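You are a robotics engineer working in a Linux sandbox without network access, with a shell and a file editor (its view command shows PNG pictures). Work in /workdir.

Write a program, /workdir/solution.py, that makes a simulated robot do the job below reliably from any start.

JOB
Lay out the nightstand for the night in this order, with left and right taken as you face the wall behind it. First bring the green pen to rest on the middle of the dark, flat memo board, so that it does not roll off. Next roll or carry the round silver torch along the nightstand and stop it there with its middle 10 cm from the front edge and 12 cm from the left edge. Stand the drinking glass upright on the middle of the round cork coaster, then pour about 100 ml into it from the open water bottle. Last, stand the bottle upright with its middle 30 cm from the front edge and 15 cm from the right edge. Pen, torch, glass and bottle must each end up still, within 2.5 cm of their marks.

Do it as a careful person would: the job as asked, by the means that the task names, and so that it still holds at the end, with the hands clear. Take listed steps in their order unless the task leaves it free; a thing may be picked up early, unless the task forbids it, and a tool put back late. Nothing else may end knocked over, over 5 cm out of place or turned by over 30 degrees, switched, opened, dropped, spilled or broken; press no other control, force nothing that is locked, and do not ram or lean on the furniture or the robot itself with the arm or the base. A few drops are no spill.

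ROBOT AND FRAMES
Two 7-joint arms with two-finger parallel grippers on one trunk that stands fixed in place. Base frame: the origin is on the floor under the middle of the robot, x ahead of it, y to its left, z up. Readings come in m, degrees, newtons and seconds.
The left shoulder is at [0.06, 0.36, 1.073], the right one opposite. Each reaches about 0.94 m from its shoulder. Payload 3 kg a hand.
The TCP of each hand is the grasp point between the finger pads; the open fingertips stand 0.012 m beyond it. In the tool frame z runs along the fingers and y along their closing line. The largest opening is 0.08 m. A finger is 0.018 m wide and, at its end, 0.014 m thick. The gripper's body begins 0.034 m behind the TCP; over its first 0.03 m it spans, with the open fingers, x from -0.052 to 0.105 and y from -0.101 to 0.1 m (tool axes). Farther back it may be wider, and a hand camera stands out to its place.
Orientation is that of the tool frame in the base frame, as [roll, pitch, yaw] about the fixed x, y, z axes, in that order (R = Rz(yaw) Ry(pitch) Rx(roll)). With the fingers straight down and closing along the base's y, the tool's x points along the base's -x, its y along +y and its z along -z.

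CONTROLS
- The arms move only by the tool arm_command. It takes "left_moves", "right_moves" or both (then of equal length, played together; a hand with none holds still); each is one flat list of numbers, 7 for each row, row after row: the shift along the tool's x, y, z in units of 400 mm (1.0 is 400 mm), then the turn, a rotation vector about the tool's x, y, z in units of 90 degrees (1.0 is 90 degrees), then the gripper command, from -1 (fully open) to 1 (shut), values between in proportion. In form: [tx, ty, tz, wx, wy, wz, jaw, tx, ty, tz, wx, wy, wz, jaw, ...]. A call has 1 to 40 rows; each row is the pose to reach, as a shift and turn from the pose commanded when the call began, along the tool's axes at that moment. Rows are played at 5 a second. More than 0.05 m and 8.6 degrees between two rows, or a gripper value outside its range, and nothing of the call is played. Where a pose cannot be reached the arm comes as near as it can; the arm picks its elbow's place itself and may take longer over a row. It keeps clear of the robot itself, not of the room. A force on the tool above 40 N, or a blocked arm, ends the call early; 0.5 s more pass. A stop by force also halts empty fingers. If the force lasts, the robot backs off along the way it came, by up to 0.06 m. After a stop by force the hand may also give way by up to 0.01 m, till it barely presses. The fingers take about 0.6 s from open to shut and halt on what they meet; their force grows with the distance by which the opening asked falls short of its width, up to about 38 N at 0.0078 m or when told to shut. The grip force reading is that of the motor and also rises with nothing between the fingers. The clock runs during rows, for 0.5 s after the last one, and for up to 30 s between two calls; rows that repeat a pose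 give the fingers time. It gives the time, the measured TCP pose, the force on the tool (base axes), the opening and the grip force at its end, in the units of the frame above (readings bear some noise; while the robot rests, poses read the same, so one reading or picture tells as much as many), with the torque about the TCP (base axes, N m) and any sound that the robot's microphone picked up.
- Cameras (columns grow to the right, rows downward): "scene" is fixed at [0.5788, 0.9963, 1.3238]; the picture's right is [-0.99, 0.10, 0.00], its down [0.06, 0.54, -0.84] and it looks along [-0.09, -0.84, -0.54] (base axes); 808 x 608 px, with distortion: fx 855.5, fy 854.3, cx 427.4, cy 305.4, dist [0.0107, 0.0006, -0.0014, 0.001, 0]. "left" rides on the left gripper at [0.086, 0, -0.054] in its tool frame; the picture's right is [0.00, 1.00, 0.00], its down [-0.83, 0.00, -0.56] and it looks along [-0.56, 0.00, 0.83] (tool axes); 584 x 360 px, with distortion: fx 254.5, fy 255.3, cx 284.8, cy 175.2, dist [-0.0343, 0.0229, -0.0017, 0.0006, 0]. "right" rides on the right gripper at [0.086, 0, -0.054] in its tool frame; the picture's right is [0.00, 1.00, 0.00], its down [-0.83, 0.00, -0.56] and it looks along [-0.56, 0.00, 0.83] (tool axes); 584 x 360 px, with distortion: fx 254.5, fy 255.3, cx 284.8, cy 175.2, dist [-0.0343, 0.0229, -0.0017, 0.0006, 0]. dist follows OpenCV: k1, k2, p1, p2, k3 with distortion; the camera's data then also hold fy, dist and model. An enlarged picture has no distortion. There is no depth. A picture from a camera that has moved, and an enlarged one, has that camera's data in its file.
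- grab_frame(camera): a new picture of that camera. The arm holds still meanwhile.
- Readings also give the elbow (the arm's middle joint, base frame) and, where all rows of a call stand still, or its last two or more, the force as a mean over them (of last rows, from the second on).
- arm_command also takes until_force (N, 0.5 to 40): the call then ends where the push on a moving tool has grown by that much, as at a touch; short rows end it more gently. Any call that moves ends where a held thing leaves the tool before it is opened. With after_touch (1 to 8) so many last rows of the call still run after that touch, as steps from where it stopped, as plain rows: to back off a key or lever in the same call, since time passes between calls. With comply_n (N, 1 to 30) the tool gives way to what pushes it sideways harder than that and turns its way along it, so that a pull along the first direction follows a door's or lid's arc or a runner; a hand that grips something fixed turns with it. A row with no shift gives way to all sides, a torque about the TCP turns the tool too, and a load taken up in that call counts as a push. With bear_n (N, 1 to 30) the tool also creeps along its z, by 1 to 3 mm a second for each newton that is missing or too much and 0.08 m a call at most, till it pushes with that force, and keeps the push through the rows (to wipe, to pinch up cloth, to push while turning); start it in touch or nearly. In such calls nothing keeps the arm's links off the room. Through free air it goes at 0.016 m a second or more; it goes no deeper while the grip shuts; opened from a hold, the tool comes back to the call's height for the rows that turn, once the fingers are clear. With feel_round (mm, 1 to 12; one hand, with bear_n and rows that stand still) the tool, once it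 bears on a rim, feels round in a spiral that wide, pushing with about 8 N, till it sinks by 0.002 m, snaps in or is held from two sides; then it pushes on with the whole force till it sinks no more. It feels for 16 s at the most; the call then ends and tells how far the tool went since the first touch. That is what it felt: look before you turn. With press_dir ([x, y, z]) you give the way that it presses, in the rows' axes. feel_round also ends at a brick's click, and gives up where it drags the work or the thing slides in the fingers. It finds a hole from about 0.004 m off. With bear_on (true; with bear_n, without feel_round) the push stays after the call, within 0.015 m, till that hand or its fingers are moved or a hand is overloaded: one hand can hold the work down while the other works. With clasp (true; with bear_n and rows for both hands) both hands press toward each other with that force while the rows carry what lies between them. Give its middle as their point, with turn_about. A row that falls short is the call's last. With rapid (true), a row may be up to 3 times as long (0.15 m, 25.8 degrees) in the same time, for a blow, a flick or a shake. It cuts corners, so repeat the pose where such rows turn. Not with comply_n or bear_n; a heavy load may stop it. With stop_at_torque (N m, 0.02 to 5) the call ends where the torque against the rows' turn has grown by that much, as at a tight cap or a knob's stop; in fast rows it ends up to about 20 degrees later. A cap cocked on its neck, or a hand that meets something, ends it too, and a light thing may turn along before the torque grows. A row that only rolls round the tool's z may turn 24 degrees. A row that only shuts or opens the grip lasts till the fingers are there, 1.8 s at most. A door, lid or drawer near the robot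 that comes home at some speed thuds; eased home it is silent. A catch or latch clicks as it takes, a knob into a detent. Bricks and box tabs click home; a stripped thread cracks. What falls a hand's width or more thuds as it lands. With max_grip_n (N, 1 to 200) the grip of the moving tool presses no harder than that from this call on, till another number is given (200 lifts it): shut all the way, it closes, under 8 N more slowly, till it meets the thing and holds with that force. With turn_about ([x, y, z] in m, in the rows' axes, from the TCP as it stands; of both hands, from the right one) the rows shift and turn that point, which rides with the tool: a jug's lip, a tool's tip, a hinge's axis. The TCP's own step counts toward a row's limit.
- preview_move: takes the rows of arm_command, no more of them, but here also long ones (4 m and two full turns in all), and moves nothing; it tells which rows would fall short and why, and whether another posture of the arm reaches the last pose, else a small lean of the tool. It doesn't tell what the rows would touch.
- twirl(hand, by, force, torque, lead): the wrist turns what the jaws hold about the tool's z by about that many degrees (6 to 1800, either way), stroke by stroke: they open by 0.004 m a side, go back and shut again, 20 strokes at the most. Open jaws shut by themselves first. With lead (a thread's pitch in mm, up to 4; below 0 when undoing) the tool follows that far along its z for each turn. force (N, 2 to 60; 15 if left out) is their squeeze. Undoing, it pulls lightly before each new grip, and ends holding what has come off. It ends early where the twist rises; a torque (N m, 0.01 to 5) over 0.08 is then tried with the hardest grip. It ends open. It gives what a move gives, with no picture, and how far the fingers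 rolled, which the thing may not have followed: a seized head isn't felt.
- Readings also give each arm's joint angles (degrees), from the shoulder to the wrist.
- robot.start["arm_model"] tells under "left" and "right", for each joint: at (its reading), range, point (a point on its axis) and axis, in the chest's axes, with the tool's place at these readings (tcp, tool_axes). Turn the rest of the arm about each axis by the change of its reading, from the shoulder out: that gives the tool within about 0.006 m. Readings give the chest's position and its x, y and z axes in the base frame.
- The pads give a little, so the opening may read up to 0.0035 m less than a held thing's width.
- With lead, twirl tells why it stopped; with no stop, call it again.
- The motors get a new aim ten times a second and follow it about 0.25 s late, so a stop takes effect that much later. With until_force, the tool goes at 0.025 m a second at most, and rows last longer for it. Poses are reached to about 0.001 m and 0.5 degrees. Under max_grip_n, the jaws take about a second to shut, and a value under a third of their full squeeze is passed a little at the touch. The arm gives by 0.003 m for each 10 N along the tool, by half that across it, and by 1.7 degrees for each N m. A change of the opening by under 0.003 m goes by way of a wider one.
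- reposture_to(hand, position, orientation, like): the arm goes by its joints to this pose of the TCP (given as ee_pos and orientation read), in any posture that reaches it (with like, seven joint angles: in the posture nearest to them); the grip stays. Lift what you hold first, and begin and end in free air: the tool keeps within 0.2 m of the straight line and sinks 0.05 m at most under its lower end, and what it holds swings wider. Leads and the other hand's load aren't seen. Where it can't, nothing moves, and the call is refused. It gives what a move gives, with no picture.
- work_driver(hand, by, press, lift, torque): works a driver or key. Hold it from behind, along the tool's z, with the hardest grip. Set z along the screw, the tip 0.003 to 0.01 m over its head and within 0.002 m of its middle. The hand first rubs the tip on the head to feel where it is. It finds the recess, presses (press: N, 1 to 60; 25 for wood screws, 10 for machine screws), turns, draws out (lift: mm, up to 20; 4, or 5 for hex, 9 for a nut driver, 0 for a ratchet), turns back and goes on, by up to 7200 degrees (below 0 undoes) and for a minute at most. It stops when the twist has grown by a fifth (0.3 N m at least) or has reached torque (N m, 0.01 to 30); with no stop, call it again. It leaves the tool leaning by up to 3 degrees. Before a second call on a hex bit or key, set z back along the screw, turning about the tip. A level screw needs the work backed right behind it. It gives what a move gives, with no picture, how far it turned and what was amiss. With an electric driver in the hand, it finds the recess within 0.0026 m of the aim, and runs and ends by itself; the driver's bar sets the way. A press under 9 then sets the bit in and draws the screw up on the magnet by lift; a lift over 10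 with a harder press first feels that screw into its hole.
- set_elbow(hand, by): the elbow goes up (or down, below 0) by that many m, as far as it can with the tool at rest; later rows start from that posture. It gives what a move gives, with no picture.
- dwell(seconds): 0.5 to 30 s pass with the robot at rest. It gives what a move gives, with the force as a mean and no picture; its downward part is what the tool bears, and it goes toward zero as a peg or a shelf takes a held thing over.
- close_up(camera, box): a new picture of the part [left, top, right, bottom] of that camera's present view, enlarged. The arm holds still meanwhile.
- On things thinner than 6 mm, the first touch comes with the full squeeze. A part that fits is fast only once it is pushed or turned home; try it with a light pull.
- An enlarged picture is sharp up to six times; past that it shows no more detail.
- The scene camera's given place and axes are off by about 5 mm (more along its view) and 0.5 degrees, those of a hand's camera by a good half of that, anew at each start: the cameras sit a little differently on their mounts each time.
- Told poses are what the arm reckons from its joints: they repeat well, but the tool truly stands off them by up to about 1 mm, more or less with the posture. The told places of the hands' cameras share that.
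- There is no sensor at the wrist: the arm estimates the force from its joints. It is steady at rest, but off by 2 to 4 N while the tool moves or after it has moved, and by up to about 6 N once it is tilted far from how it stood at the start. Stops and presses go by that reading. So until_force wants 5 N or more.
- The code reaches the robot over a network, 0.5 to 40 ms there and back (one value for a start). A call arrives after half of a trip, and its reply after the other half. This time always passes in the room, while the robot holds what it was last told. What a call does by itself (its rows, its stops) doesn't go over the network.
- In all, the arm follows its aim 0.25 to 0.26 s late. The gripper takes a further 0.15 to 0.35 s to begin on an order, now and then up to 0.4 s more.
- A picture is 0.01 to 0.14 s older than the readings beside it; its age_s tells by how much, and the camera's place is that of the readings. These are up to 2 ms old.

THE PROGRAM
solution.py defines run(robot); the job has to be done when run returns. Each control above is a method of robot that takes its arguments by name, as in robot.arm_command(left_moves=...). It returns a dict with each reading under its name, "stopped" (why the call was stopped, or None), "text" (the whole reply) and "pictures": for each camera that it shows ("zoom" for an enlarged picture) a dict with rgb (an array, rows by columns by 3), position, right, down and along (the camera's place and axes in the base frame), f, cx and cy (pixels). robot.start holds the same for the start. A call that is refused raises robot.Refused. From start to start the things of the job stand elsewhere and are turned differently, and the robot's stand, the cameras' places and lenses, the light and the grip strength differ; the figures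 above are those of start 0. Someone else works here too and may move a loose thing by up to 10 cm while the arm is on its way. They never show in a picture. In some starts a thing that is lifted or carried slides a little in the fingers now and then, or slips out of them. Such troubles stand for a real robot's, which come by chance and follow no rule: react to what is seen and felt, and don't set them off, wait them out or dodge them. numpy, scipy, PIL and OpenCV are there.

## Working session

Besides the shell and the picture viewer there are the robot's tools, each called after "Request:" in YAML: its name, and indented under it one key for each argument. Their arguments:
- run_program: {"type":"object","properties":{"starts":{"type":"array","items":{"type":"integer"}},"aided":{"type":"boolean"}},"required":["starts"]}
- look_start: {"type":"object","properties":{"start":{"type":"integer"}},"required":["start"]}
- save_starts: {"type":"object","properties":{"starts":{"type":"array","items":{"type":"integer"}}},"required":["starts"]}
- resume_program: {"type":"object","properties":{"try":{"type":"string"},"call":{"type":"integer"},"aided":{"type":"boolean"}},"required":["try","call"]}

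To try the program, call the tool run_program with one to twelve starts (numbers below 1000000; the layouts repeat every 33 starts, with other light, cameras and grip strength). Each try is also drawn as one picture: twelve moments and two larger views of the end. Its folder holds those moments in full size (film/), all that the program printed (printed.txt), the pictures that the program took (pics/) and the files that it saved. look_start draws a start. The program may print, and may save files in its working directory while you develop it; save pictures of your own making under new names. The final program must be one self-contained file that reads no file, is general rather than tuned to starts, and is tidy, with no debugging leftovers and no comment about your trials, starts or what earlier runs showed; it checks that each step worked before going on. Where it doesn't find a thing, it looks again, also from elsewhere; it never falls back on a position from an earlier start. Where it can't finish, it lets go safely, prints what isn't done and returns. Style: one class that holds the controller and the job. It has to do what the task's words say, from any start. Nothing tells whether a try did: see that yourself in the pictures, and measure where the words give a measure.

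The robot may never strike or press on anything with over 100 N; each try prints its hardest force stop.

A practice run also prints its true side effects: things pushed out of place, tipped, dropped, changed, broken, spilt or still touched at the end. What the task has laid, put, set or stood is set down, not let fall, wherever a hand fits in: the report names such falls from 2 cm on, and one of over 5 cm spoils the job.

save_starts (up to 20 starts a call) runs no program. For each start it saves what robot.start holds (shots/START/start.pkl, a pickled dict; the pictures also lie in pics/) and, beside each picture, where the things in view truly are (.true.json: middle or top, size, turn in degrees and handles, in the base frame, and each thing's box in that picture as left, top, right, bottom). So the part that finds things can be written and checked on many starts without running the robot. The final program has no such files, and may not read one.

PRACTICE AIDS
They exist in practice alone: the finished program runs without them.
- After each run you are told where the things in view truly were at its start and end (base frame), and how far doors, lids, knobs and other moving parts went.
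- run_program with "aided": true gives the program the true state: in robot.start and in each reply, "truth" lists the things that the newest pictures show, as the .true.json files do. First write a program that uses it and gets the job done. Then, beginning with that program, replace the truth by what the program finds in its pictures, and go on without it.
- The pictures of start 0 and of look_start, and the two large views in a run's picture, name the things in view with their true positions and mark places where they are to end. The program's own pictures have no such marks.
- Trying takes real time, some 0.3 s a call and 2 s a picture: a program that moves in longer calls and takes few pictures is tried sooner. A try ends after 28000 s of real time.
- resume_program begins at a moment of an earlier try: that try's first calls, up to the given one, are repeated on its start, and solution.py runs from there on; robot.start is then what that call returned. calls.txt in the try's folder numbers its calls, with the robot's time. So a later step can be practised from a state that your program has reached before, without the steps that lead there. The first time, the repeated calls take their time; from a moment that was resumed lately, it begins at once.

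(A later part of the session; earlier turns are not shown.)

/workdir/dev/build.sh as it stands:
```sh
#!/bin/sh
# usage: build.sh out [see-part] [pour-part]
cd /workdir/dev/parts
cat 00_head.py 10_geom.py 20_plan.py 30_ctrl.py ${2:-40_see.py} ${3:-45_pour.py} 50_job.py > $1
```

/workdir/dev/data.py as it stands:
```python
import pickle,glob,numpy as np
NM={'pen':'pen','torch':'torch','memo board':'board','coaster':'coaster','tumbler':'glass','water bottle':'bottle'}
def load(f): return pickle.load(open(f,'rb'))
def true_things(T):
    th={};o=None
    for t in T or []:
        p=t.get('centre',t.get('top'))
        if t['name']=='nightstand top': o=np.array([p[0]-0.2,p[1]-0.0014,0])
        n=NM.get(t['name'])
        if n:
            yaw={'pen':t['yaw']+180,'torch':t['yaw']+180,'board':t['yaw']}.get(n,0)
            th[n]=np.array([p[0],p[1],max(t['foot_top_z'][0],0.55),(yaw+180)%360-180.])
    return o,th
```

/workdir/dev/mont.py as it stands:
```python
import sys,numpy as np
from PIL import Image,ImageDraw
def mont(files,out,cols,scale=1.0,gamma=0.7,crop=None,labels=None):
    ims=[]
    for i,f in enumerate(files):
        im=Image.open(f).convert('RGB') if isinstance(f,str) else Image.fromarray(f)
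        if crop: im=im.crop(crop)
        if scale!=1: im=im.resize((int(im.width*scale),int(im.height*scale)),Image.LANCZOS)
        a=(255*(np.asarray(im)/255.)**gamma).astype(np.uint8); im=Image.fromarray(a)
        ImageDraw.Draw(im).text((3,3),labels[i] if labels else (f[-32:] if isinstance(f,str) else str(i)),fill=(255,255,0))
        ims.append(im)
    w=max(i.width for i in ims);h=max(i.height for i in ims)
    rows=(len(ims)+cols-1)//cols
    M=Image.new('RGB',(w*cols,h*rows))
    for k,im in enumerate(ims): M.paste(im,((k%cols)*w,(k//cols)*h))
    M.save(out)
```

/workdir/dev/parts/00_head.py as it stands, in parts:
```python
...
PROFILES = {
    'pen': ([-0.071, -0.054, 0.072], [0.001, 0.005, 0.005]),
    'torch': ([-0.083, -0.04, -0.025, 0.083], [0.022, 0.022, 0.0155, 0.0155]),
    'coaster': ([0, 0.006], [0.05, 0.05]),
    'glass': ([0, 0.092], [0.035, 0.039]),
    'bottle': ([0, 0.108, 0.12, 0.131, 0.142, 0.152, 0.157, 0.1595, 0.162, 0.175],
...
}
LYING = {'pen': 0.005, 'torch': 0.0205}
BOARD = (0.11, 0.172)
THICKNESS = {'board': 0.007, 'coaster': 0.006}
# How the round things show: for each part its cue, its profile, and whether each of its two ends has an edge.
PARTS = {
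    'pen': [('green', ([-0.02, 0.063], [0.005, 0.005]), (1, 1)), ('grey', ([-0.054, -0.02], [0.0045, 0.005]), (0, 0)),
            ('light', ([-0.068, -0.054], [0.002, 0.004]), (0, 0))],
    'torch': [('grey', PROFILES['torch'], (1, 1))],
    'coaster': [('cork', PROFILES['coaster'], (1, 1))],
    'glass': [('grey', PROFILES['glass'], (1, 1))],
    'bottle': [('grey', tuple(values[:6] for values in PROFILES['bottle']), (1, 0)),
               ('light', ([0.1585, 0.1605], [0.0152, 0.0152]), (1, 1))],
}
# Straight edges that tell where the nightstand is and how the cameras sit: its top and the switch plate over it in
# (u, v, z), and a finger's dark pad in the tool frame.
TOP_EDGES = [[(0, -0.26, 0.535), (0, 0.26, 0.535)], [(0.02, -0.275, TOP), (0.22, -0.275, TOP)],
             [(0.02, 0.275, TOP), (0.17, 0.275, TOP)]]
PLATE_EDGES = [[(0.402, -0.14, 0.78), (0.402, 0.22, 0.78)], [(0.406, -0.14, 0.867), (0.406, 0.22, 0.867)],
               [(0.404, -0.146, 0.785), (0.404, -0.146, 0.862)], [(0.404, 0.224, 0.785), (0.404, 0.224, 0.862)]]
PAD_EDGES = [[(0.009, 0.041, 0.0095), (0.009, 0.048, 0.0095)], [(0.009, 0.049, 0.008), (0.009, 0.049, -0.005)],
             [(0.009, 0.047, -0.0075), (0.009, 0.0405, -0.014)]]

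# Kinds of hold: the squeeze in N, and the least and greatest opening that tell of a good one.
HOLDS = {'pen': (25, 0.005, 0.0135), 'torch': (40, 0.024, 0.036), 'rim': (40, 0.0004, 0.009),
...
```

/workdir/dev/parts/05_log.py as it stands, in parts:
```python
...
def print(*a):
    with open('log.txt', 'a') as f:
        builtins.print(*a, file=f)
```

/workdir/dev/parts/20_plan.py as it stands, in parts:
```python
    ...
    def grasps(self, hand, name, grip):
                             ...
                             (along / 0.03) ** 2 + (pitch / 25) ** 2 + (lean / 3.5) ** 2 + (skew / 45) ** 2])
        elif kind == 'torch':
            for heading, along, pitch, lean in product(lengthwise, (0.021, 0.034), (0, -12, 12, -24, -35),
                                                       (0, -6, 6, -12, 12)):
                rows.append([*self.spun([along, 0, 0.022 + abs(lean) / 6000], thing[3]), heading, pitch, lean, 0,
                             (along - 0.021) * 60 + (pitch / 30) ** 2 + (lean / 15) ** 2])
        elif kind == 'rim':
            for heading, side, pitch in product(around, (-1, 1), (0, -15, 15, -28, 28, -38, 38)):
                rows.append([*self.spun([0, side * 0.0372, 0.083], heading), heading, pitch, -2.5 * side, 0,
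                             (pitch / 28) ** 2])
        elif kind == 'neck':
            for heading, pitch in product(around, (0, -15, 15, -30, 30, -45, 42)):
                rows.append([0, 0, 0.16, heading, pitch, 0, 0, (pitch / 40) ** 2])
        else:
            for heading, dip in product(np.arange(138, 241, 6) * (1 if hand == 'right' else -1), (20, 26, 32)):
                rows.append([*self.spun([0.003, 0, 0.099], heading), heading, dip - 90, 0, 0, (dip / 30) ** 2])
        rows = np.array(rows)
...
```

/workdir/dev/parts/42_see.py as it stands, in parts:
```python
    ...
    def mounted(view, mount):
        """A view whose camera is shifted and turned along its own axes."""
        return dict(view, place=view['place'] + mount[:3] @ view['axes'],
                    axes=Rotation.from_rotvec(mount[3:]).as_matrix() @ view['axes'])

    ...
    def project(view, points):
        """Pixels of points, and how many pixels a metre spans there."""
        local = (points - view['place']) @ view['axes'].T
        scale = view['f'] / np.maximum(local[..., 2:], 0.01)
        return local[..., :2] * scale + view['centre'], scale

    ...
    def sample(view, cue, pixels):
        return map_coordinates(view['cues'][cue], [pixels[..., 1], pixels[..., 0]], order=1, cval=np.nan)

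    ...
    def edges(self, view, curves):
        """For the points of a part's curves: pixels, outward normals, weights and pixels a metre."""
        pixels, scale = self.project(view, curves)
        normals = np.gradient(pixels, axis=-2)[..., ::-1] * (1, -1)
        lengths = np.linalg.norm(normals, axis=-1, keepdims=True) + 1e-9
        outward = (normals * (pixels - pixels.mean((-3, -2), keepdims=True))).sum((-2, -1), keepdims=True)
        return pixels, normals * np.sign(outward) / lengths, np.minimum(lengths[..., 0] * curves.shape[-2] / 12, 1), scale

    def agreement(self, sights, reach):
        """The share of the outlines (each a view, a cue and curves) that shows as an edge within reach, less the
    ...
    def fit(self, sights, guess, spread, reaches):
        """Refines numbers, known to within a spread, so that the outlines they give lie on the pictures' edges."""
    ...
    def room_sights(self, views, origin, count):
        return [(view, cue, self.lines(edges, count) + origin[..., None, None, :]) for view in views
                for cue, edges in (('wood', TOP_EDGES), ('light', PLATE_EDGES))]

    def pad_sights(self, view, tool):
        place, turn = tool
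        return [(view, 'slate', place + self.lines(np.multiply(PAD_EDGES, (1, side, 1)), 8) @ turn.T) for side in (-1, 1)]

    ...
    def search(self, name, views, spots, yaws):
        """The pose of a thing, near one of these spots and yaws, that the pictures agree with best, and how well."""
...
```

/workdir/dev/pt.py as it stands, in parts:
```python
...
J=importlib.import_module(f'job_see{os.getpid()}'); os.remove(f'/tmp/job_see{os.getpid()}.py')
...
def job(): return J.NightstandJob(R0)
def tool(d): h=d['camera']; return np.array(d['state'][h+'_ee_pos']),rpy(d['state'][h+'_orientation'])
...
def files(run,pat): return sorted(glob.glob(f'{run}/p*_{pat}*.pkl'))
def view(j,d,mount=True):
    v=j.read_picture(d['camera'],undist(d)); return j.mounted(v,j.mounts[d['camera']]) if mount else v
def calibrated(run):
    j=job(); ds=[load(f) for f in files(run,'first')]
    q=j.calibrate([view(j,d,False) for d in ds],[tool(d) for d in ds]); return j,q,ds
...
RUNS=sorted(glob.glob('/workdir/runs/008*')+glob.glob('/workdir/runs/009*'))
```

View /workdir/dev/m1.png

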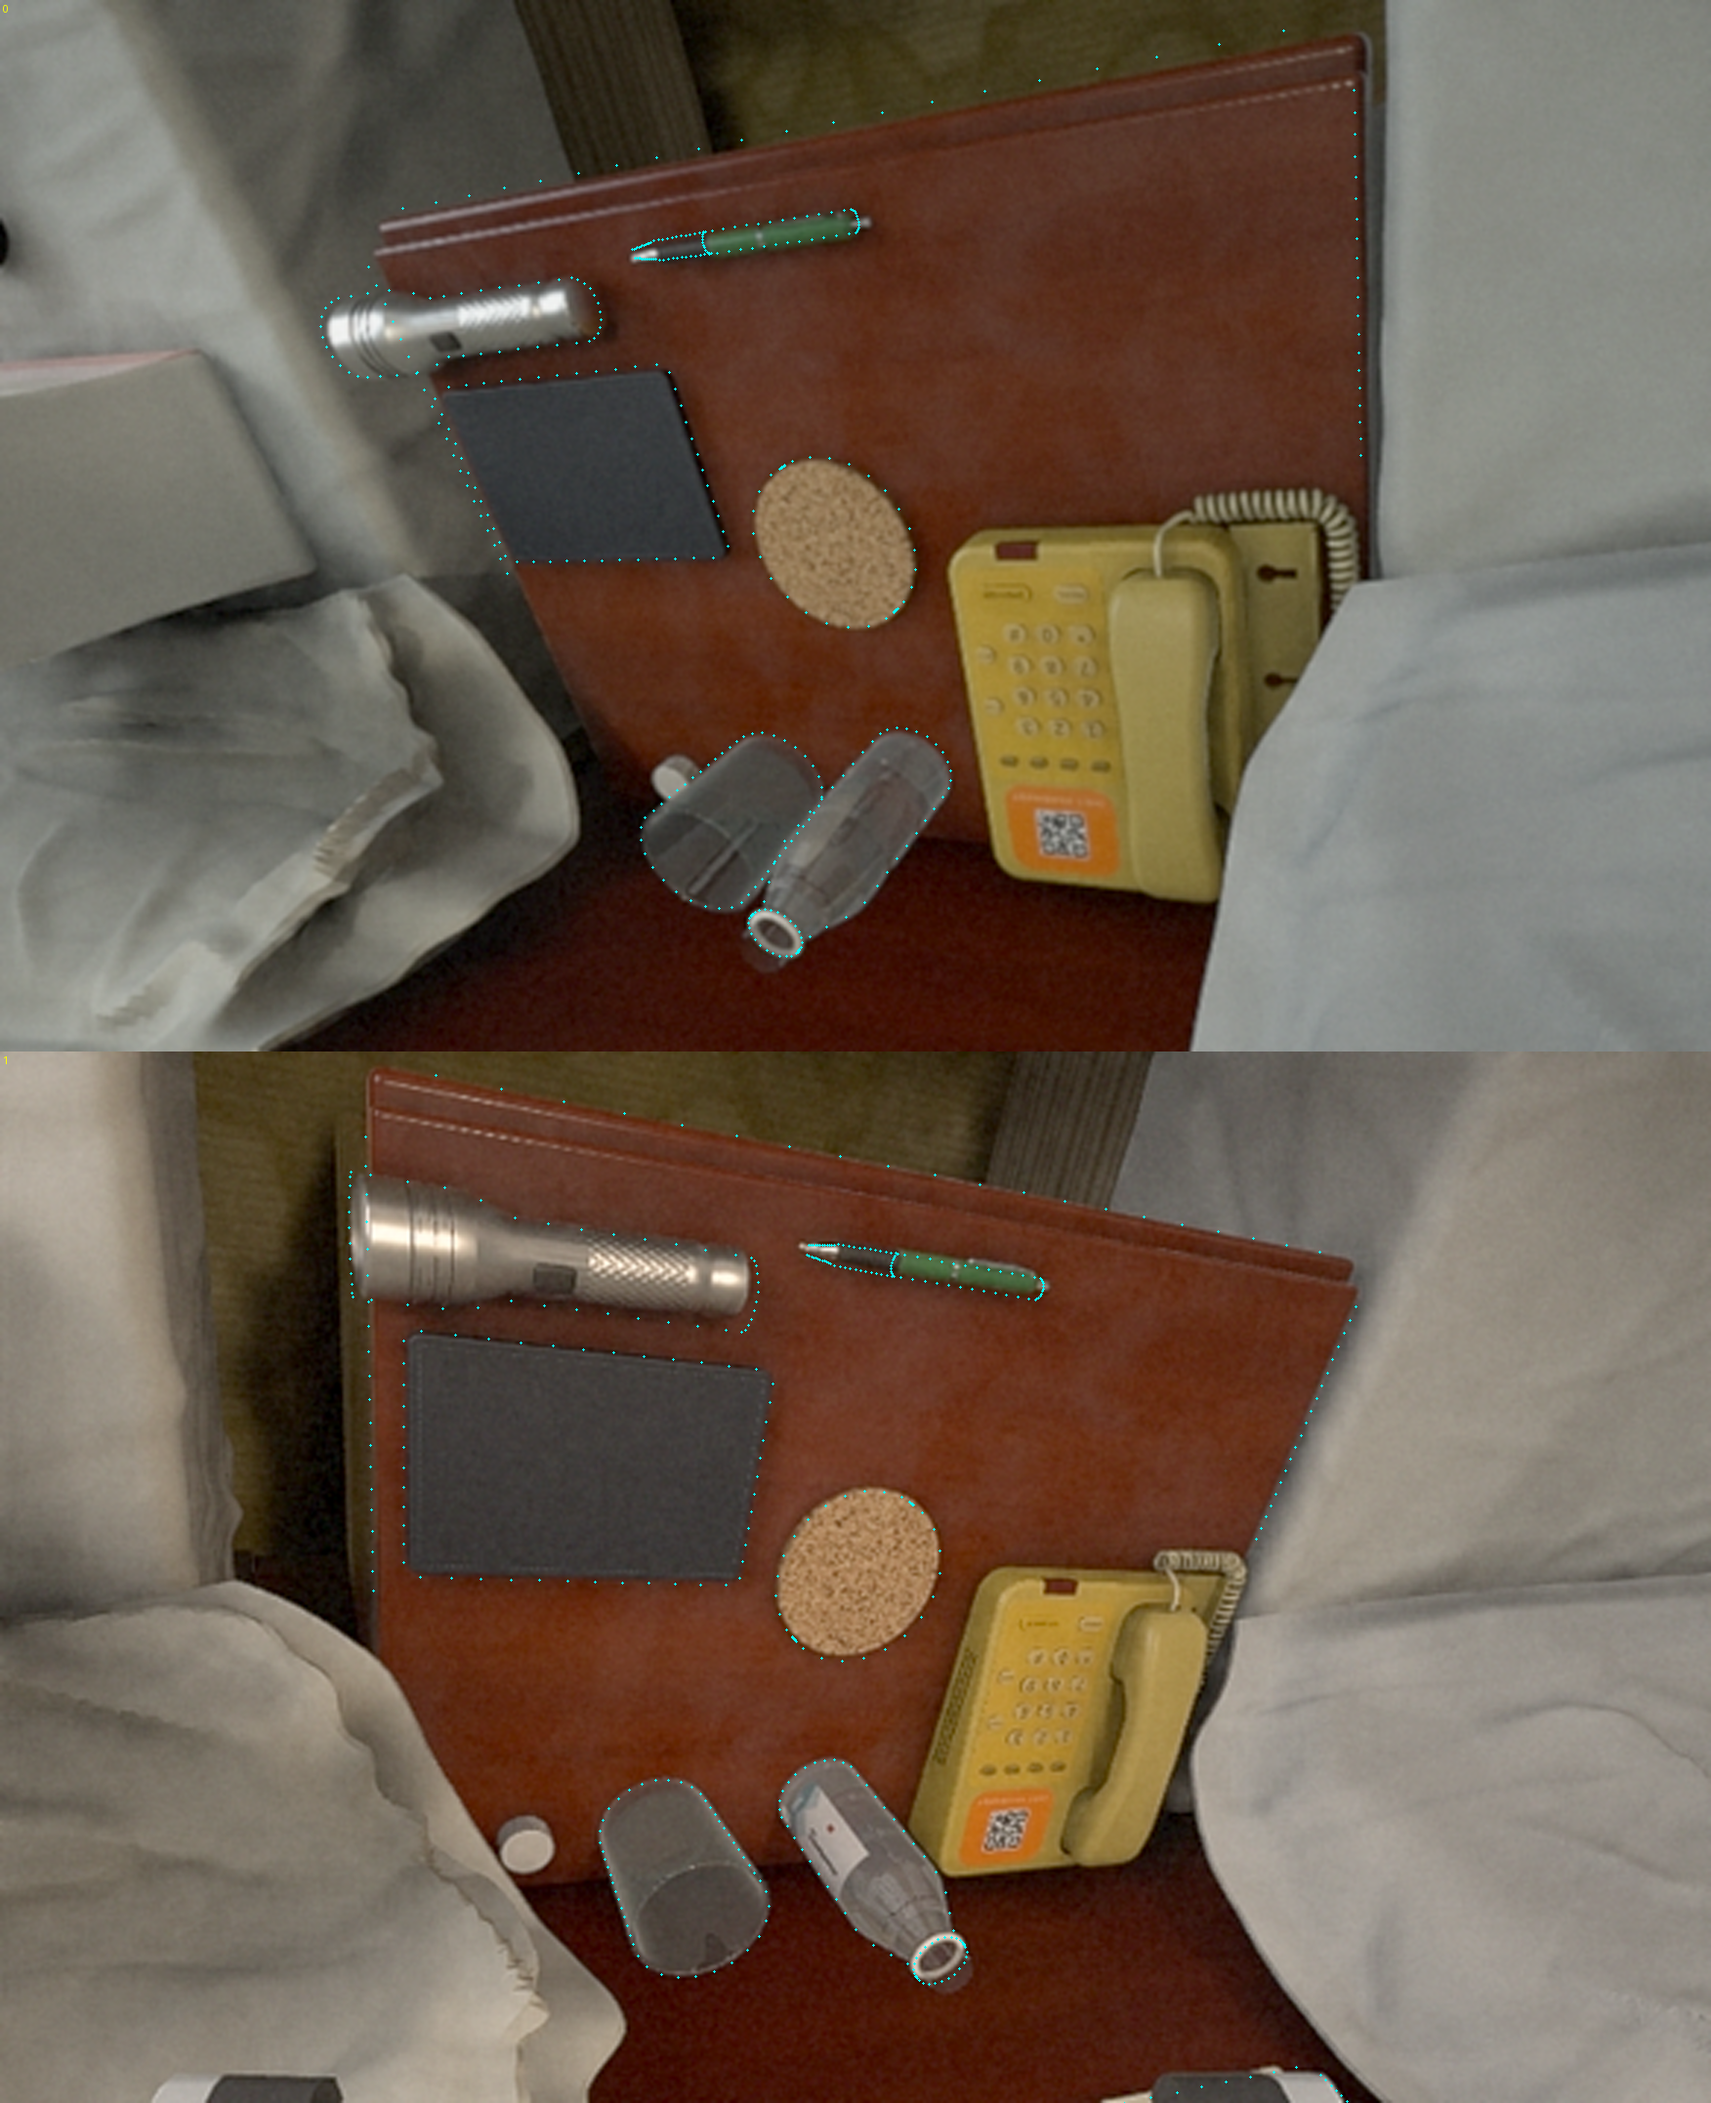

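```bash
cd /workdir/dev; cat > t4.py <<'E'
from pt import *
import pickle
out={}
for run in RUNS[int(sys.argv[1])::2]:
    j,q,ds0=calibrated(run)
    ds=[load(f) for f in files(run,'survey')[:2]+files(run,'near')]
    res={}
    for h in('left','right'):
        dd=[d for d in ds if d['camera']==h]; vs=[view(j,d,False) for d in dd]
        def sights(m):
            S=[]
            for d,v in zip(dd,vs):
                v=j.mounted(v,m); T=true_things(d['truth'])[1]
                names=('board','coaster','pen','bottle','glass') if d['tag']=='survey' else set([d['tag'][5:],'coaster'])-{'torch'}
                for n in names:
                    if n in T: S+=j.sights(n,T[n][None],[v],12)
            return S
        g=np.r_[j.mounts[h][:3],0,0,0]
        m=j.fit(sights,g,np.repeat([0.004,0.006],3),(0.008,0.005,0.003,0.002,0.002)); res[h]=(m,len(dd)-1)
        print(run[-4:],h[0],len(dd)-1,'%.2f'%j.agreement(sights(m),0.002)[0],np.r_[m[:3]*1000,np.degrees(m[3:])*10],np.r_[j.mounts[h][:3]*1000,np.degrees(j.mounts[h][3:])*10],flush=True)
    out[run]=res
pickle.dump(out,open(f'mounts{sys.argv[1]}.pkl','wb'))
E
export OMP_NUM_THREADS=1; python t4.py 0 > d1.txt 2>&1 & python t4.py 1 > d2.txt 2>&1; wait; cat d1.txt d2.txt
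```

```text
rt41 l 1 0.83 [-3.  -1.6 -4.9  0.3 -2.9 -0.9] [-0.4 -1.3 -1.7  0.2 -0.1  2.8]
rt41 r 3 0.76 [-0.8 -0.  -0.7  1.2 -0.8 -0.1] [-1.  -0.5 -1.   4.  -4.6  1.6]
rt57 l 0 0.91 [ 0.1 -1.1 -1.3  0.5 -2.3  0.4] [ 0.2  1.4  1.7 -5.6  1.7  0.3]
rt57 r 5 0.73 [ 1.2 -0.4  2.1 -2.9  1.4 -2.7] [ 0.   0.8  1.6 -7.6 -3.8 -2.7]
t100 l 3 0.81 [-3.3  0.3  1.8  2.6 -1.7  0.6] [-2.1  1.5  3.3  1.3  1.7 -2.2]
t100 r 1 0.87 [-4.3  1.4 -3.9 -1.1 -1.5  2.8] [-4.6  0.9 -1.4 -1.2 -2.6  3.1]
t102 l 1 0.84 [-3.4 -1.2 -2.5 -0.4 -7.6 -0.4] [ 1.9  1.2  2.4 -5.3 -0.1  0.7]
t102 r 2 0.78 [-1.8  1.7  0.7  1.3  0.4  0.6] [-3.2  3.6 -2.2 -2.8 -4.5 -0.2]
t104 l 4 0.78 [-1.1 -2.3 -0.5  0.8 -0.8 -3.7] [-0.7 -0.6  0.4 -1.1  0.2  2.3]
t104 r 0 0.90 [ 0.9  1.3 -6.3 -0.7 -1.1 -2.7] [-0.7 -2.2 -5.6  1.9 -8.9  4.2]
t106 l 2 0.72 [-1.1 -0.   1.   0.4 -0.7 -2.9] [ 0.   1.2  3.5 -0.1  1.7  0.2]
t106 r 2 0.74 [ 1.3  3.3 -9.2  2.3  1.1  4.7] [ -1.8   2.9 -10.9   3.3  -7.9   8.3]
t108 l 4 0.78 [-0.8 -0.2 -2.9  2.7  0.9  1.1] [ 0.4  0.7 -1.8 -0.4  6.3 -0.6]
t108 r 0 0.93 [ 1.6  4.5  5.6 -1.6 -0.9 -0.9] [ 1.8  2.4  6.2 -2.2 -6.8  2. ]
rt99 l 3 0.64 [-3.9  2.9 12.3 -2.1 -3.6  4.7] [-2.3  4.   9.  -0.9  0.8  0.1]
rt99 r 1 0.77 [ 3.3 -2.8 -5.8  4.9  1.5  1.9] [ 1.4  2.7 -0.8  0.2 -0.5  0.7]
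rt51 l 6 0.64 [-2.2  3.1 -3.2 -2.   0.5 -2.1] [-1.4  3.7 -5.  -3.8  1.2 -0. ]
rt51 r 1 0.84 [ 2.3 -3.  -1.2  7.   0.2 -0.3] [ 0.4 -0.2 -1.5  1.4 -8.1  2.7]
rt64 l 3 0.83 [-1.3  3.5 -3.3 -2.7 -0.5  0.4] [-1.6 -0.1  1.   0.9  0.3  0.1]
rt64 r 2 0.84 [ 0.9 -0.8  0.5  0.3  1.2  1.4] [ 0.   0.5  0.6 -0.6 -3.1  2.2]
t101 l 3 0.76 [-4.9  3.5 -4.4 -5.4 -3.6  1.8] [-1.2  1.8 -5.3 -6.   1.1  2.1]
t101 r 1 0.79 [ 0.6  0.1 -2.1 -0.7 -4.   3.6] [ 0.4  0.2 -1.6 -5.2 -6.1  3.9]
t103 l 3 0.79 [ 3.7  1.1  2.6  1.7 -1.2 -2.3] [ 3.4  1.3  5.3  3.1 -0.8  0.2]
t103 r 1 0.82 [ 1.2  1.1  0.9 -5.1 -2.2  1.9] [ 1.6  0.2  1.5 -3.3 -4.8  2.1]
t105 l 2 0.84 [-3.   0.5 -5.4 -0.2 -3.3  0.4] [-2.9  0.7 -2.  -3.1 -1.3  0.6]
t105 r 2 0.84 [-0.5  1.   1.6 -2.1 -1.1 -0.9] [-0.9  1.7  0.7 -7.  -5.7  1.9]
t107 l 1 0.81 [-5.5 -1.  -6.8 -0.8 -5.9 -1.1] [-1.5  1.1 -2.5 -3.7  1.5  0.5]
t107 r 3 0.76 [ 1.1  0.2  2.1  0.6  1.1 -0.7] [ 0.8  1.3  0.8 -0.7 -1.7  0.4]
t109 l 1 0.78 [-7.   0.3 -1.  -0.8 -6.2  1.6] [-1.5 -1.6  0.3  1.5 -0.3  6.1]
t109 r 3 0.69 [ 1.1 -0.4 -3.  -2.3  0.5  2.5] [ 0.2  0.  -5.6 -2.6 -2.3 -2.6]
```

```bash
cd /workdir/dev; cat > bundle.py <<'E'
from pt import *
import pickle,copy
from multiprocessing import Pool
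P0=dict(fu=(0.002,.005),rv=(-.275,.005),rz=(.548,.005),lv=(.275,.005),lz=(.548,.005),
 plu=(.402,.003),plz=(.78,.004),phu=(.406,.003),phz=(.867,.004),pru=(.404,.003),prv=(-.146,.005),pLu=(.404,.003),pLv=(.224,.005),
 tip=(.0095,.002),side=(.049,.002),diag=(0,.002),
 penh=(.005,.002),g0=(-.02,.003),g1=(.063,.003),penr=(.005,.001),
 th=(.0205,.003),t0=(-.083,.003),t1=(.083,.003),tr0=(.022,.002),tr1=(.0155,.002),
 bx=(.11,.003),by=(.172,.003),bt=(.007,.002),cr=(.05,.002),ct=(.006,.002),gr0=(.035,.002),gr1=(.039,.002),gh=(.092,.002),br=(0,.002),rh=(.1595,.002),rr=(.0152,.001))
CU=['light','grey','slate','green','cork','wood']
if os.environ.get('DIL'):
    for c in CU: P0['d_'+c]=(0,1.)
K=list(P0); p0=np.array([P0[k][0] for k in K]); ps=np.array([P0[k][1] for k in K]); PB=copy.deepcopy(J.PARTS['bottle'][0][1])
def apply(p):
    globals().update(zip(K,p)); T=J.TOP
    J.TOP_EDGES=[[(fu,-.26,.535),(fu,.26,.535)],[(.02,rv,rz),(.22,rv,rz)],[(.02,lv,lz),(.17,lv,lz)]]
    J.PLATE_EDGES=[[(plu,-.14,plz),(plu,.22,plz)],[(phu,-.14,phz),(phu,.22,phz)],[(pru,prv,.785),(pru,prv,.862)],[(pLu,pLv,.785),(pLu,pLv,.862)]]
    J.PAD_EDGES=[[(.009,.041,tip),(.009,.048,tip)],[(.009,side,.008),(.009,side,-.005)],[(.009,.047+diag,-.0075),(.009,.0405+diag,-.014)]]
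    J.LYING.update(pen=penh,torch=th); J.BOARD=(bx,by); J.THICKNESS['board']=bt
    J.PARTS['pen'][0]=('green',([g0,g1],[penr,penr]),(1,1)); J.PARTS['torch']=[('grey',([t0,-.04,-.025,t1],[tr0,tr0,tr1,tr1]),(1,1))]
    J.PARTS['coaster']=[('cork',([0,ct],[cr,cr]),(1,1))]; J.PARTS['glass']=[('grey',([0,gh],[gr0,gr1]),(1,1))]
    J.PARTS['bottle']=[('grey',(PB[0],np.add(PB[1],br)),(1,0)),('light',([rh-.001,rh+.001],[rr,rr]),(1,1))]
M={**load('mounts0.pkl'),**load('mounts1.pkl')}
class Cam:
    def __init__(s,run,h):
        s.j=j=job(); s.h=h; s.run=run
        s.dd=[d for d in map(load,files(run,'first')+files(run,'survey')[:2]+files(run,'near')+files(run,'second')) if d['camera']==h]
        s.vs=[view(j,d,False) for d in s.dd]; s.m=M[run][h][0].copy() if run in M else np.zeros(6); s.o=np.round(s.dd[1]['origin']/.005)*.005
    def sights(s,m):
        j=s.j;S=[]
        for d,v in zip(s.dd,s.vs):
            v=j.mounted(v,m); T=true_things(d['truth'])[1]
            if d['tag']=='first': S+=j.room_sights([v],s.o,20)[1:]+j.pad_sights(v,tool(d)); continue
            if d['tag']=='survey': S+=j.room_sights([v],s.o,20)[:1]
            for n in ('board','coaster','pen','bottle','glass','torch') if d['tag']=='survey' else sorted(set([d['tag'][5:],'coaster'])):
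                if n in T: S+=[(a,b,c[0]) for a,b,c in j.sights(n,T[n][None],[v],12)]
        return S
    def lin(s,p,reach):
        j=s.j;apply(p);tg=[]
        for v,cue,curves in s.sights(s.m):
            pixels,normals,weights,scale=j.edges(v,curves)
            offsets=np.maximum(reach*scale,2)*np.linspace(-1,1,21)
            inner,outer=(j.sample(v,cue,pixels[...,None,:]+normals[...,None,:]*(offsets+side)[...,None]) for side in(-1,1))
            drop=np.nan_to_num(inner-outer).clip(0)*np.hanning(27)[3:-3]**.5; peak=drop**6+1e-12
            found=(peak*offsets).sum(-1,keepdims=True)/peak.sum(-1,keepdims=True)
            w=weights*np.clip(2*drop.max(-1)-.3,0,1)/np.sqrt(1+(scale[...,0]*0.0005)**2*(0 if curves.shape[-2]==8 else 1))
            tg.append((pixels+normals*found,normals,w))
        def r(m,p):
            apply(p); return np.concatenate([((((j.project(v,c)[0]-px)*n).sum(-1)+globals().get('d_'+cue,0))*w).ravel() for (v,cue,c),(px,n,w) in zip(s.sights(m),tg)])
        r0=r(s.m,p); W=0.4/(1+(r0/0.8)**2)**.5
        Jm=np.array([(r(s.m+np.eye(6)[k]*MS[k]*.02,p)-r0)/.02 for k in range(6)]).T*W[:,None]
        Jp=np.array([(r(s.m,p+np.eye(len(p))[k]*ps[k]*.02)-r0)/.02 for k in range(len(p))]).T*W[:,None]
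        return Jm,Jp,r0*W
MS=np.array([.002,.002,.004,.003,.003,.003])
cams=[Cam(r,h) for r in RUNS for h in('left','right')]
def work(a): k,m,p,reach=a; cams[k].m=m; return cams[k].lin(p,reach)
p=p0.copy(); n=len(p)
with Pool(2) as pool:
  for reach in(.005,.003,.002,.002,.002):
    L=pool.map(work,[(k,c.m,p,reach) for k,c in enumerate(cams)])
    N=n+6*len(cams);A=np.eye(N);b=np.r_[(p-p0)/ps,np.concatenate([c.m/MS for c in cams])]
    for k,(Jm,Jp,r) in enumerate(L):
        ix=np.r_[:n,n+6*k:n+6*k+6];JJ=np.c_[Jp,Jm];A[np.ix_(ix,ix)]+=JJ.T@JJ;b[ix]+=JJ.T@r
    x=-np.linalg.solve(A,b);p+=x[:n]*ps
    for k,c in enumerate(cams): c.m=c.m+x[n+6*k:n+6*k+6]*MS
    print('rms',np.sqrt(np.mean(np.concatenate([l[2] for l in L])**2))/.4,flush=True)
print({k:round(float(v),4) for k,v in zip(K,p)})
for h in('left','right'):
    m=np.array([np.r_[c.m[:3]*1000,np.degrees(c.m[3:])*10] for c in cams if c.h==h]); print(h,m.mean(0),m.std(0))
pickle.dump({(c.run,c.h):c.m for c in cams},open('mounts.pkl','wb'))
E
export OMP_NUM_THREADS=1; time python bundle.py; DIL=1 python bundle.py
```

```text
rms 0.4461467533569212
rms 0.3408775547342717
rms 0.3039539711294024
rms 0.29663540835388497
rms 0.2926625675407305
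{'fu': 0.001, 'rv': -0.2741, 'rz': 0.5456, 'lv': 0.2764, 'lz': 0.5459, 'plu': 0.4017, 'plz': 0.7781, 'phu': 0.4064, 'phz': 0.8659, 'pru': 0.4035, 'prv': -0.1472, 'pLu': 0.4045, 'pLv': 0.2234, 'tip': 0.0102, 'side': 0.0495, 'diag': -0.0007, 'penh': 0.0065, 'g0': -0.0177, 'g1': 0.061, 'penr': 0.0038, 'th': 0.0198, 't0': -0.0826, 't1': 0.0797, 'tr0': 0.0214, 'tr1': 0.0152, 'bx': 0.1084, 'by': 0.1702, 'bt': 0.0046, 'cr': 0.0494, 'ct': 0.0052, 'gr0': 0.0358, 'gr1': 0.0408, 'gh': 0.0913, 'br': 0.0008, 'rh': 0.1586, 'rr': 0.0152}
left [-1.4  0.   0.5 -0.2 -1.3  0.3] [1.6 1.3 3.6 1.4 1.3 1. ]
right [ 0.6  0.1 -1.2  0.3 -0.   0.3] [1.8 1.3 3.7 2.1 0.9 1.3]
rms 0.4461467533569212
rms 0.33258755813707913
rms 0.2895620698447105
rms 0.27963446807098563
rms 0.2752338839826177
{'fu': 0.0002, 'rv': -0.2748, 'rz': 0.5466, 'lv': 0.2772, 'lz': 0.5468, 'plu': 0.4013, 'plz': 0.7772, 'phu': 0.4068, 'phz': 0.8674, 'pru': 0.4034, 'prv': -0.1488, 'pLu': 0.4033, 'pLv': 0.2259, 'tip': 0.0102, 'side': 0.0499, 'diag': 0.0001, 'penh': 0.0069, 'g0': -0.0183, 'g1': 0.0615, 'penr': 0.0047, 'th': 0.0199, 't0': -0.0829, 't1': 0.0801, 'tr0': 0.022, 'tr1': 0.0159, 'bx': 0.1126, 'by': 0.1741, 'bt': 0.0067, 'cr': 0.0501, 'ct': 0.0058, 'gr0': 0.0363, 'gr1': 0.0412, 'gh': 0.0917, 'br': 0.0013, 'rh': 0.1588, 'rr': 0.0158, 'd_light': -0.4433, 'd_grey': -0.2603, 'd_slate': -0.8186, 'd_green': -0.6331, 'd_cork': -0.3055, 'd_wood': -0.3084}
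left [-1.5  0.1  0.  -0.2 -1.3  0.2] [1.7 1.3 3.6 1.4 1.3 0.9]
right [ 0.6  0.2 -1.6  0.3 -0.1  0.2] [1.8 1.4 3.7 2.1 0.9 1.3]
real	0m25.287s
user	0m43.353s
sys	0m1.263s
```

```bash
cd /workdir/dev; python - <<'E'
s=open('parts/00_head.py').read()
a=s.index("PARTS = {"); b=s.index("# Kinds of hold")
s=s[:a]+'''PARTS = {
    'pen': [('green', ([-0.018, 0.061], [0.004, 0.004]), (1, 1)), ('grey', ([-0.052, -0.02], [0.004, 0.0045]), (0, 0)),
            ('light', ([-0.068, -0.054], [0.002, 0.0035]), (0, 0))],
    'torch': [('grey', ([-0.083, -0.04, -0.025, 0.08], [0.0214, 0.0214, 0.015, 0.015]), (1, 1))],
    'coaster': [('cork', PROFILES['coaster'], (1, 1))],
    'glass': [('grey', PROFILES['glass'], (1, 1))],
    'bottle': [('grey', ([0, 0.108, 0.12, 0.131, 0.152], [0.0287, 0.0287, 0.026, 0.0217, 0.014]), (1, 0)),
               ('light', ([0.158, 0.16], [0.0152, 0.0152]), (1, 1))],
}
# Straight edges that tell where the nightstand is and how the cameras sit: its top and the switch plate over it in
# (u, v, z), and a finger's dark pad in the tool frame.
TOP_EDGES = [[(0.001, -0.26, 0.535), (0.001, 0.26, 0.535)], [(0.02, -0.274, 0.546), (0.22, -0.274, 0.546)],
             [(0.02, 0.276, 0.546), (0.17, 0.276, 0.546)]]
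PLATE_EDGES = [[(0.402, -0.14, 0.778), (0.402, 0.22, 0.778)], [(0.406, -0.14, 0.866), (0.406, 0.22, 0.866)],
               [(0.404, -0.147, 0.785), (0.404, -0.147, 0.86)], [(0.404, 0.2235, 0.785), (0.404, 0.2235, 0.86)]]
PAD_EDGES = [[(0.009, 0.041, 0.0102), (0.009, 0.048, 0.0102)], [(0.009, 0.0495, 0.008), (0.009, 0.0495, -0.005)],
             [(0.009, 0.0463, -0.0075), (0.009, 0.0398, -0.014)]]

'''+s[b:]
s=s.replace("'glass': ([0, 0.092], [0.035, 0.039])","'glass': ([0, 0.092], [0.0355, 0.04])").replace("LYING = {'pen': 0.005, 'torch': 0.0205}","LYING = {'pen': 0.006, 'torch': 0.02}")
open('parts/00_head.py','w').write(s)
s=open('parts/20_plan.py').read().replace("side * 0.0372","side * 0.0377"); open('parts/20_plan.py','w').write(s)
E
cat > t5.py <<'E'
from pt import *
from itertools import product
from mont import mont
M=load('mounts.pkl')
def err(n,t,T):
    e=(t-T); per=180 if n=='board' else 360
    return np.r_[e[:2]*1000,(e[3]+per/2)%per-per/2 if n in('pen','torch','board') else 0]
for run in RUNS[int(sys.argv[1])::2]:
    j,q,ds=calibrated(run); j.origin=ds[-1]['origin']; j.mounts={h:M[run,h] for h in j.mounts}
    F=files(run,'survey')
    for k in range(0,len(F),2):
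        ds=[load(f) for f in F[k:k+2]]; vs=[view(j,d) for d in ds]; T=ds[-1]['things']
        spots=j.origin[:2]+list(product(np.arange(0,0.4,0.004),np.arange(-0.275,0.276,0.004)))
        out=run[-3:];t=time.time()
        for n in ('board','coaster','pen','torch','bottle','glass'):
            r=j.search(n,vs,spots,np.arange(0,180 if n=='board' else 360,7.5)); j.things[n]=r[0][0]
            e=err(n,r[0][0],T[n]); other=max([q for x,q in r if np.abs(err(n,x,r[0][0])).max()>10]+[0])
            out+='|%s %.0f %.0f %.0f %.0f/%.0f'%(n[:2],*e,r[0][1]*100,other*100)
        print(out.replace('-0 ','0 '),flush=True)
E
export OMP_NUM_THREADS=1; python t5.py 0 > d1.txt 2>&1 & python t5.py 1 > d2.txt 2>&1; wait; cat d1.txt d2.txt
```

```text
t41|bo -1 -1 0 83/42|co 0 0 0 84/36|pe 1 0 0 99/69|to -1 -1 1 69/51|bo 0 0 0 96/21|gl -1 0 0 84/40
t41|bo -1 -2 0 84/46|co 0 -1 0 86/35|pe 1 -1 0 52/35|to -1 -1 1 71/49|bo 0 -1 0 96/27|gl -1 -1 0 83/40
t41|bo -1 -1 0 85/48|co 0 0 0 88/34|pe 1 0 0 52/33|to -1 0 0 86/59|bo 0 0 0 96/28|gl -1 -1 0 84/41
t41|bo -2 -2 0 76/37|co 0 0 0 55/34|pe -1 -1 0 41/25|to -2 0 0 80/55|bo -1 -1 0 95/31|gl -1 1 0 76/47
t41|bo -1 -1 0 81/41|co 0 0 0 56/33|pe 1 -1 0 52/33|to -1 -1 1 88/57|bo -1 -1 0 92/25|gl -1 0 0 76/45
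t57|bo 0 -1 0 86/59|co 0 0 0 88/36|pe 1 0 0 97/75|to -1 -1 0 81/49|bo 0 0 0 96/29|gl 0 0 0 96/44
t57|bo 0 -1 0 86/55|co 0 0 0 92/32|pe 0 0 -1 97/73|to -1 -1 0 79/47|bo -1 0 0 96/28|gl 0 0 0 96/45
t57|bo 0 -1 0 86/52|co 0 0 0 90/24|pe 2 -1 -1 56/35|to -1 -1 1 80/46|bo -1 0 0 96/28|gl 0 0 0 96/45
t57|bo 0 -1 0 86/47|co 0 0 0 88/30|pe 2 0 -1 54/34|to -1 1 1 78/51|bo -1 0 0 96/28|gl 0 0 0 96/45
t57|bo -1 -1 0 83/40|co 0 -1 0 60/34|pe 2 -1 -1 54/35|to -2 1 1 78/55|bo -1 0 0 99/29|gl -1 0 0 80/45
t57|bo -1 -1 0 82/42|co 0 -1 0 63/36|pe 2 -1 -1 55/35|to -1 1 1 77/56|bo 0 0 0 93/28|gl -1 0 0 77/46
100|bo -1 -1 0 87/42|co 0 0 0 84/37|pe 0 0 0 99/75|to -1 -1 1 87/56|bo 0 0 0 95/40|gl 0 0 0 96/45
102|bo 0 -1 0 86/43|co 0 0 0 87/29|pe 0 -1 0 98/72|to -1 -1 1 83/56|bo 0 0 0 93/23|gl 0 -1 0 84/38
104|bo 0 0 0 79/39|co 0 0 0 86/38|pe 1 0 0 98/72|to -1 -1 1 90/59|bo -1 0 0 100/26|gl 0 0 0 90/47
106|bo 0 0 0 84/41|co 0 0 0 89/36|pe 0 0 0 96/70|to -1 0 1 73/50|bo 0 1 0 95/30|gl -1 0 0 81/35
108|bo 0 -1 0 86/48|co 0 0 0 90/38|pe 0 0 0 97/75|to -1 -1 1 88/54|bo 0 0 0 98/30|gl 0 0 0 97/45
t99|bo -1 -1 0 84/45|co 0 0 0 82/35|pe 1 -1 0 97/72|to -1 0 0 67/41|bo 0 0 0 97/32|gl 0 0 0 92/47
t51|bo -1 0 0 88/40|co -1 1 0 75/39|pe 0 -1 0 99/71|to -2 -2 1 88/60|bo -1 1 0 95/33|gl -1 0 0 94/49
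t51|bo -1 -1 0 85/40|co -1 0 0 77/38|pe 0 -3 -1 63/42|to -2 -2 1 86/60|bo -1 0 0 95/36|gl -1 0 0 94/49
t51|bo -2 -2 0 88/39|co -2 0 0 74/34|pe 0 -3 -1 62/41|to -4 1 1 74/53|bo -3 0 0 95/33|gl -2 -1 0 94/50
t51|bo -1 -1 0 84/38|co 0 0 0 50/36|pe 0 -2 -1 62/41|to -3 2 1 75/53|bo -1 1 0 96/26|gl -1 1 0 76/50
t51|bo -1 -2 0 87/38|co 0 -1 0 49/41|pe 0 -3 -1 63/42|to -2 0 1 73/52|bo -1 0 0 97/29|gl -1 0 0 76/49
t51|bo -1 -2 0 86/37|co 0 -1 0 52/38|pe 0 -3 -1 62/42|to -2 0 1 74/53|bo -1 0 0 97/30|gl -1 0 0 76/49
t51|bo -1 -1 0 83/39|co 0 0 0 52/36|pe 0 -2 -1 62/42|to -2 1 1 72/51|bo -1 0 0 92/31|gl -1 1 0 80/46
t51|bo -1 -1 0 86/40|co 0 0 0 52/39|pe 0 -3 -1 63/41|to -2 1 1 73/51|bo -2 0 0 88/26|gl -1 1 0 80/43
t64|bo 0 -1 0 85/46|co 0 0 0 89/36|pe 1 0 0 97/71|to -1 -1 0 88/49|bo 0 0 0 100/27|gl 0 0 0 93/44
t64|bo -1 -1 0 85/47|co -1 0 0 90/43|pe 0 0 0 98/60|to -2 -1 0 87/49|bo -1 1 0 100/28|gl -1 0 0 94/44
t64|bo -1 -1 0 83/45|co 0 0 0 90/41|pe 0 -1 0 66/51|to -2 -1 0 86/49|bo -1 0 0 100/28|gl 0 0 0 94/44
t64|bo 0 -1 0 83/44|co 0 0 0 91/42|pe 0 -1 0 66/50|to -1 1 1 79/49|bo 0 0 0 100/30|gl 0 0 0 93/44
t64|bo 0 0 0 80/45|co 0 0 0 56/42|pe 0 -1 0 66/48|to -1 1 1 80/57|bo 0 0 0 100/29|gl 0 1 0 79/43
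t64|bo -1 0 0 80/45|co 0 0 0 58/37|pe 0 -1 0 66/48|to -1 1 1 80/49|bo -1 0 0 92/21|gl 0 1 0 76/44
101|bo -1 0 0 91/41|co 0 0 0 90/36|pe 1 -1 0 96/74|to -1 -1 0 84/48|bo 0 -1 0 98/30|gl 0 -1 0 88/48
103|bo 0 -1 0 86/57|co 0 0 0 79/41|pe 0 0 0 98/71|to -1 -1 1 74/50|bo 0 0 0 98/30|gl 0 0 0 90/49
105|bo 0 -1 0 86/41|co 0 0 0 89/35|pe 1 0 0 96/72|to -1 -1 1 88/58|bo 0 0 0 94/27|gl 0 0 0 91/38
107|bo -1 -1 0 84/43|co 0 0 0 91/40|pe 0 0 0 100/70|to -1 -1 1 69/48|bo 0 0 0 95/28|gl -1 0 0 84/41
109|bo 0 -1 0 85/49|co 0 0 0 89/39|pe 1 0 0 96/71|to -1 -1 1 86/52|bo 0 0 0 100/31|gl 0 0 0 92/47
```

```bash
cd /workdir/dev; cat > t6.py <<'E'
from pt import *
from itertools import product
M=load('mounts.pkl')
def err(n,t,T):
    e=(t-T); per=180 if n=='board' else 360
    return np.r_[e[:2]*1000,(e[3]+per/2)%per-per/2 if n in('pen','torch','board') else 0]
rng=np.random.default_rng(0)
for run in RUNS[int(sys.argv[1])::2]:
    j,q,ds=calibrated(run); j.origin=ds[-1]['origin']; j.mounts={h:M[run,h] for h in j.mounts}
    out=run[-3:]
    for f in files(run,'near')+files(run,'over_board')+files(run,'over_coaster'):
        d=load(f); vs=[view(j,d)]; j.things=d['things']; n=d['tag'][5:]; T=j.things[n]
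        grid=np.array(list(product(np.arange(-0.04,0.041,0.004),repeat=2))); yaws=T[3]+np.arange(-30,31,7.5)
        r=j.search(n,vs,T[:2]+grid+0.0017,yaws+2); a=rng.uniform(0,6.28)
        w=j.search(n,vs,T[:2]+grid+0.09*np.array([np.cos(a),np.sin(a)]),yaws)
        out+='|%s %.0f %.0f %.0f %.0f/%.0f'%(n[:3],*err(n,r[0][0],T),r[0][1]*100,w[0][1]*100)
    print(out.replace('-0 ','0 '),flush=True)
E
export OMP_NUM_THREADS=1; python t6.py 0 > d1.txt 2>&1 & python t6.py 1 > d2.txt 2>&1; wait; cat d1.txt d2.txt
```

```text
t41|pen 1 1 0 99/25|tor -1 -7 0 60/20|gla -1 0 0 100/27|bot 0 -1 0 97/8|boa 0 1 0 74/39|coa 0 0 0 66/12
t57|pen 1 4 0 84/13|pen 0 1 0 86/22|tor -1 -7 0 57/26|gla 0 1 0 96/19|bot 0 -1 0 96/4|boa 0 0 0 54/13|coa 1 1 0 76/4
100|pen 0 1 0 98/22|tor -2 -6 0 60/28|gla 0 1 0 92/31|bot 3 0 0 63/7
102|pen 1 0 0 98/25|tor -2 -5 0 57/24|gla -1 0 0 100/24
104|pen 1 1 0 98/23|tor -1 2 0 64/22|gla -1 1 0 85/20|bot 2 -1 0 100/26
106|pen 0 -1 0 98/21|tor -1 -4 1 63/6|gla -1 0 0 85/28|bot -1 -1 0 78/16
108|pen 0 0 0 99/27|tor -2 -3 0 67/18|gla 0 1 0 100/12|bot 0 0 0 79/26
t99|pen 0 0 0 97/56|tor -28 46 30 31/16|gla -1 0 0 100/11|bot 0 1 0 61/1
t51|pen 3 0 0 98/26|tor 1 -2 1 77/19|gla 0 -1 0 94/37|bot 0 0 0 63/19|bot -1 0 0 63/2|bot -1 0 0 63/15|bot -1 0 0 98/16|boa 3 0 0 59/14|coa 0 -1 0 67/6
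t64|pen 1 1 0 90/28|pen 0 1 0 98/23|tor -3 -6 0 65/7|gla 1 0 0 96/11|bot 0 0 0 97/6|boa -1 1 0 44/26|coa 1 0 0 73/22
101|pen 2 0 0 84/22|tor 0 0 1 75/14|gla 0 -1 0 95/5|bot -1 0 0 65/30
103|pen 0 0 0 98/18|tor -2 1 0 52/28|gla 0 1 0 91/1|bot -1 0 0 76/15
105|pen 0 1 0 99/27|tor -1 -5 0 52/28|gla 0 1 0 100/18|bot 0 0 0 97/10
107|pen 1 0 0 99/18|tor -2 -6 0 56/28|gla -1 1 0 100/25|bot 0 0 0 100/28
109|pen 1 4 1 84/27|tor 0 -1 0 80/32|gla 0 1 0 100/46|bot 0 1 0 78/29
```

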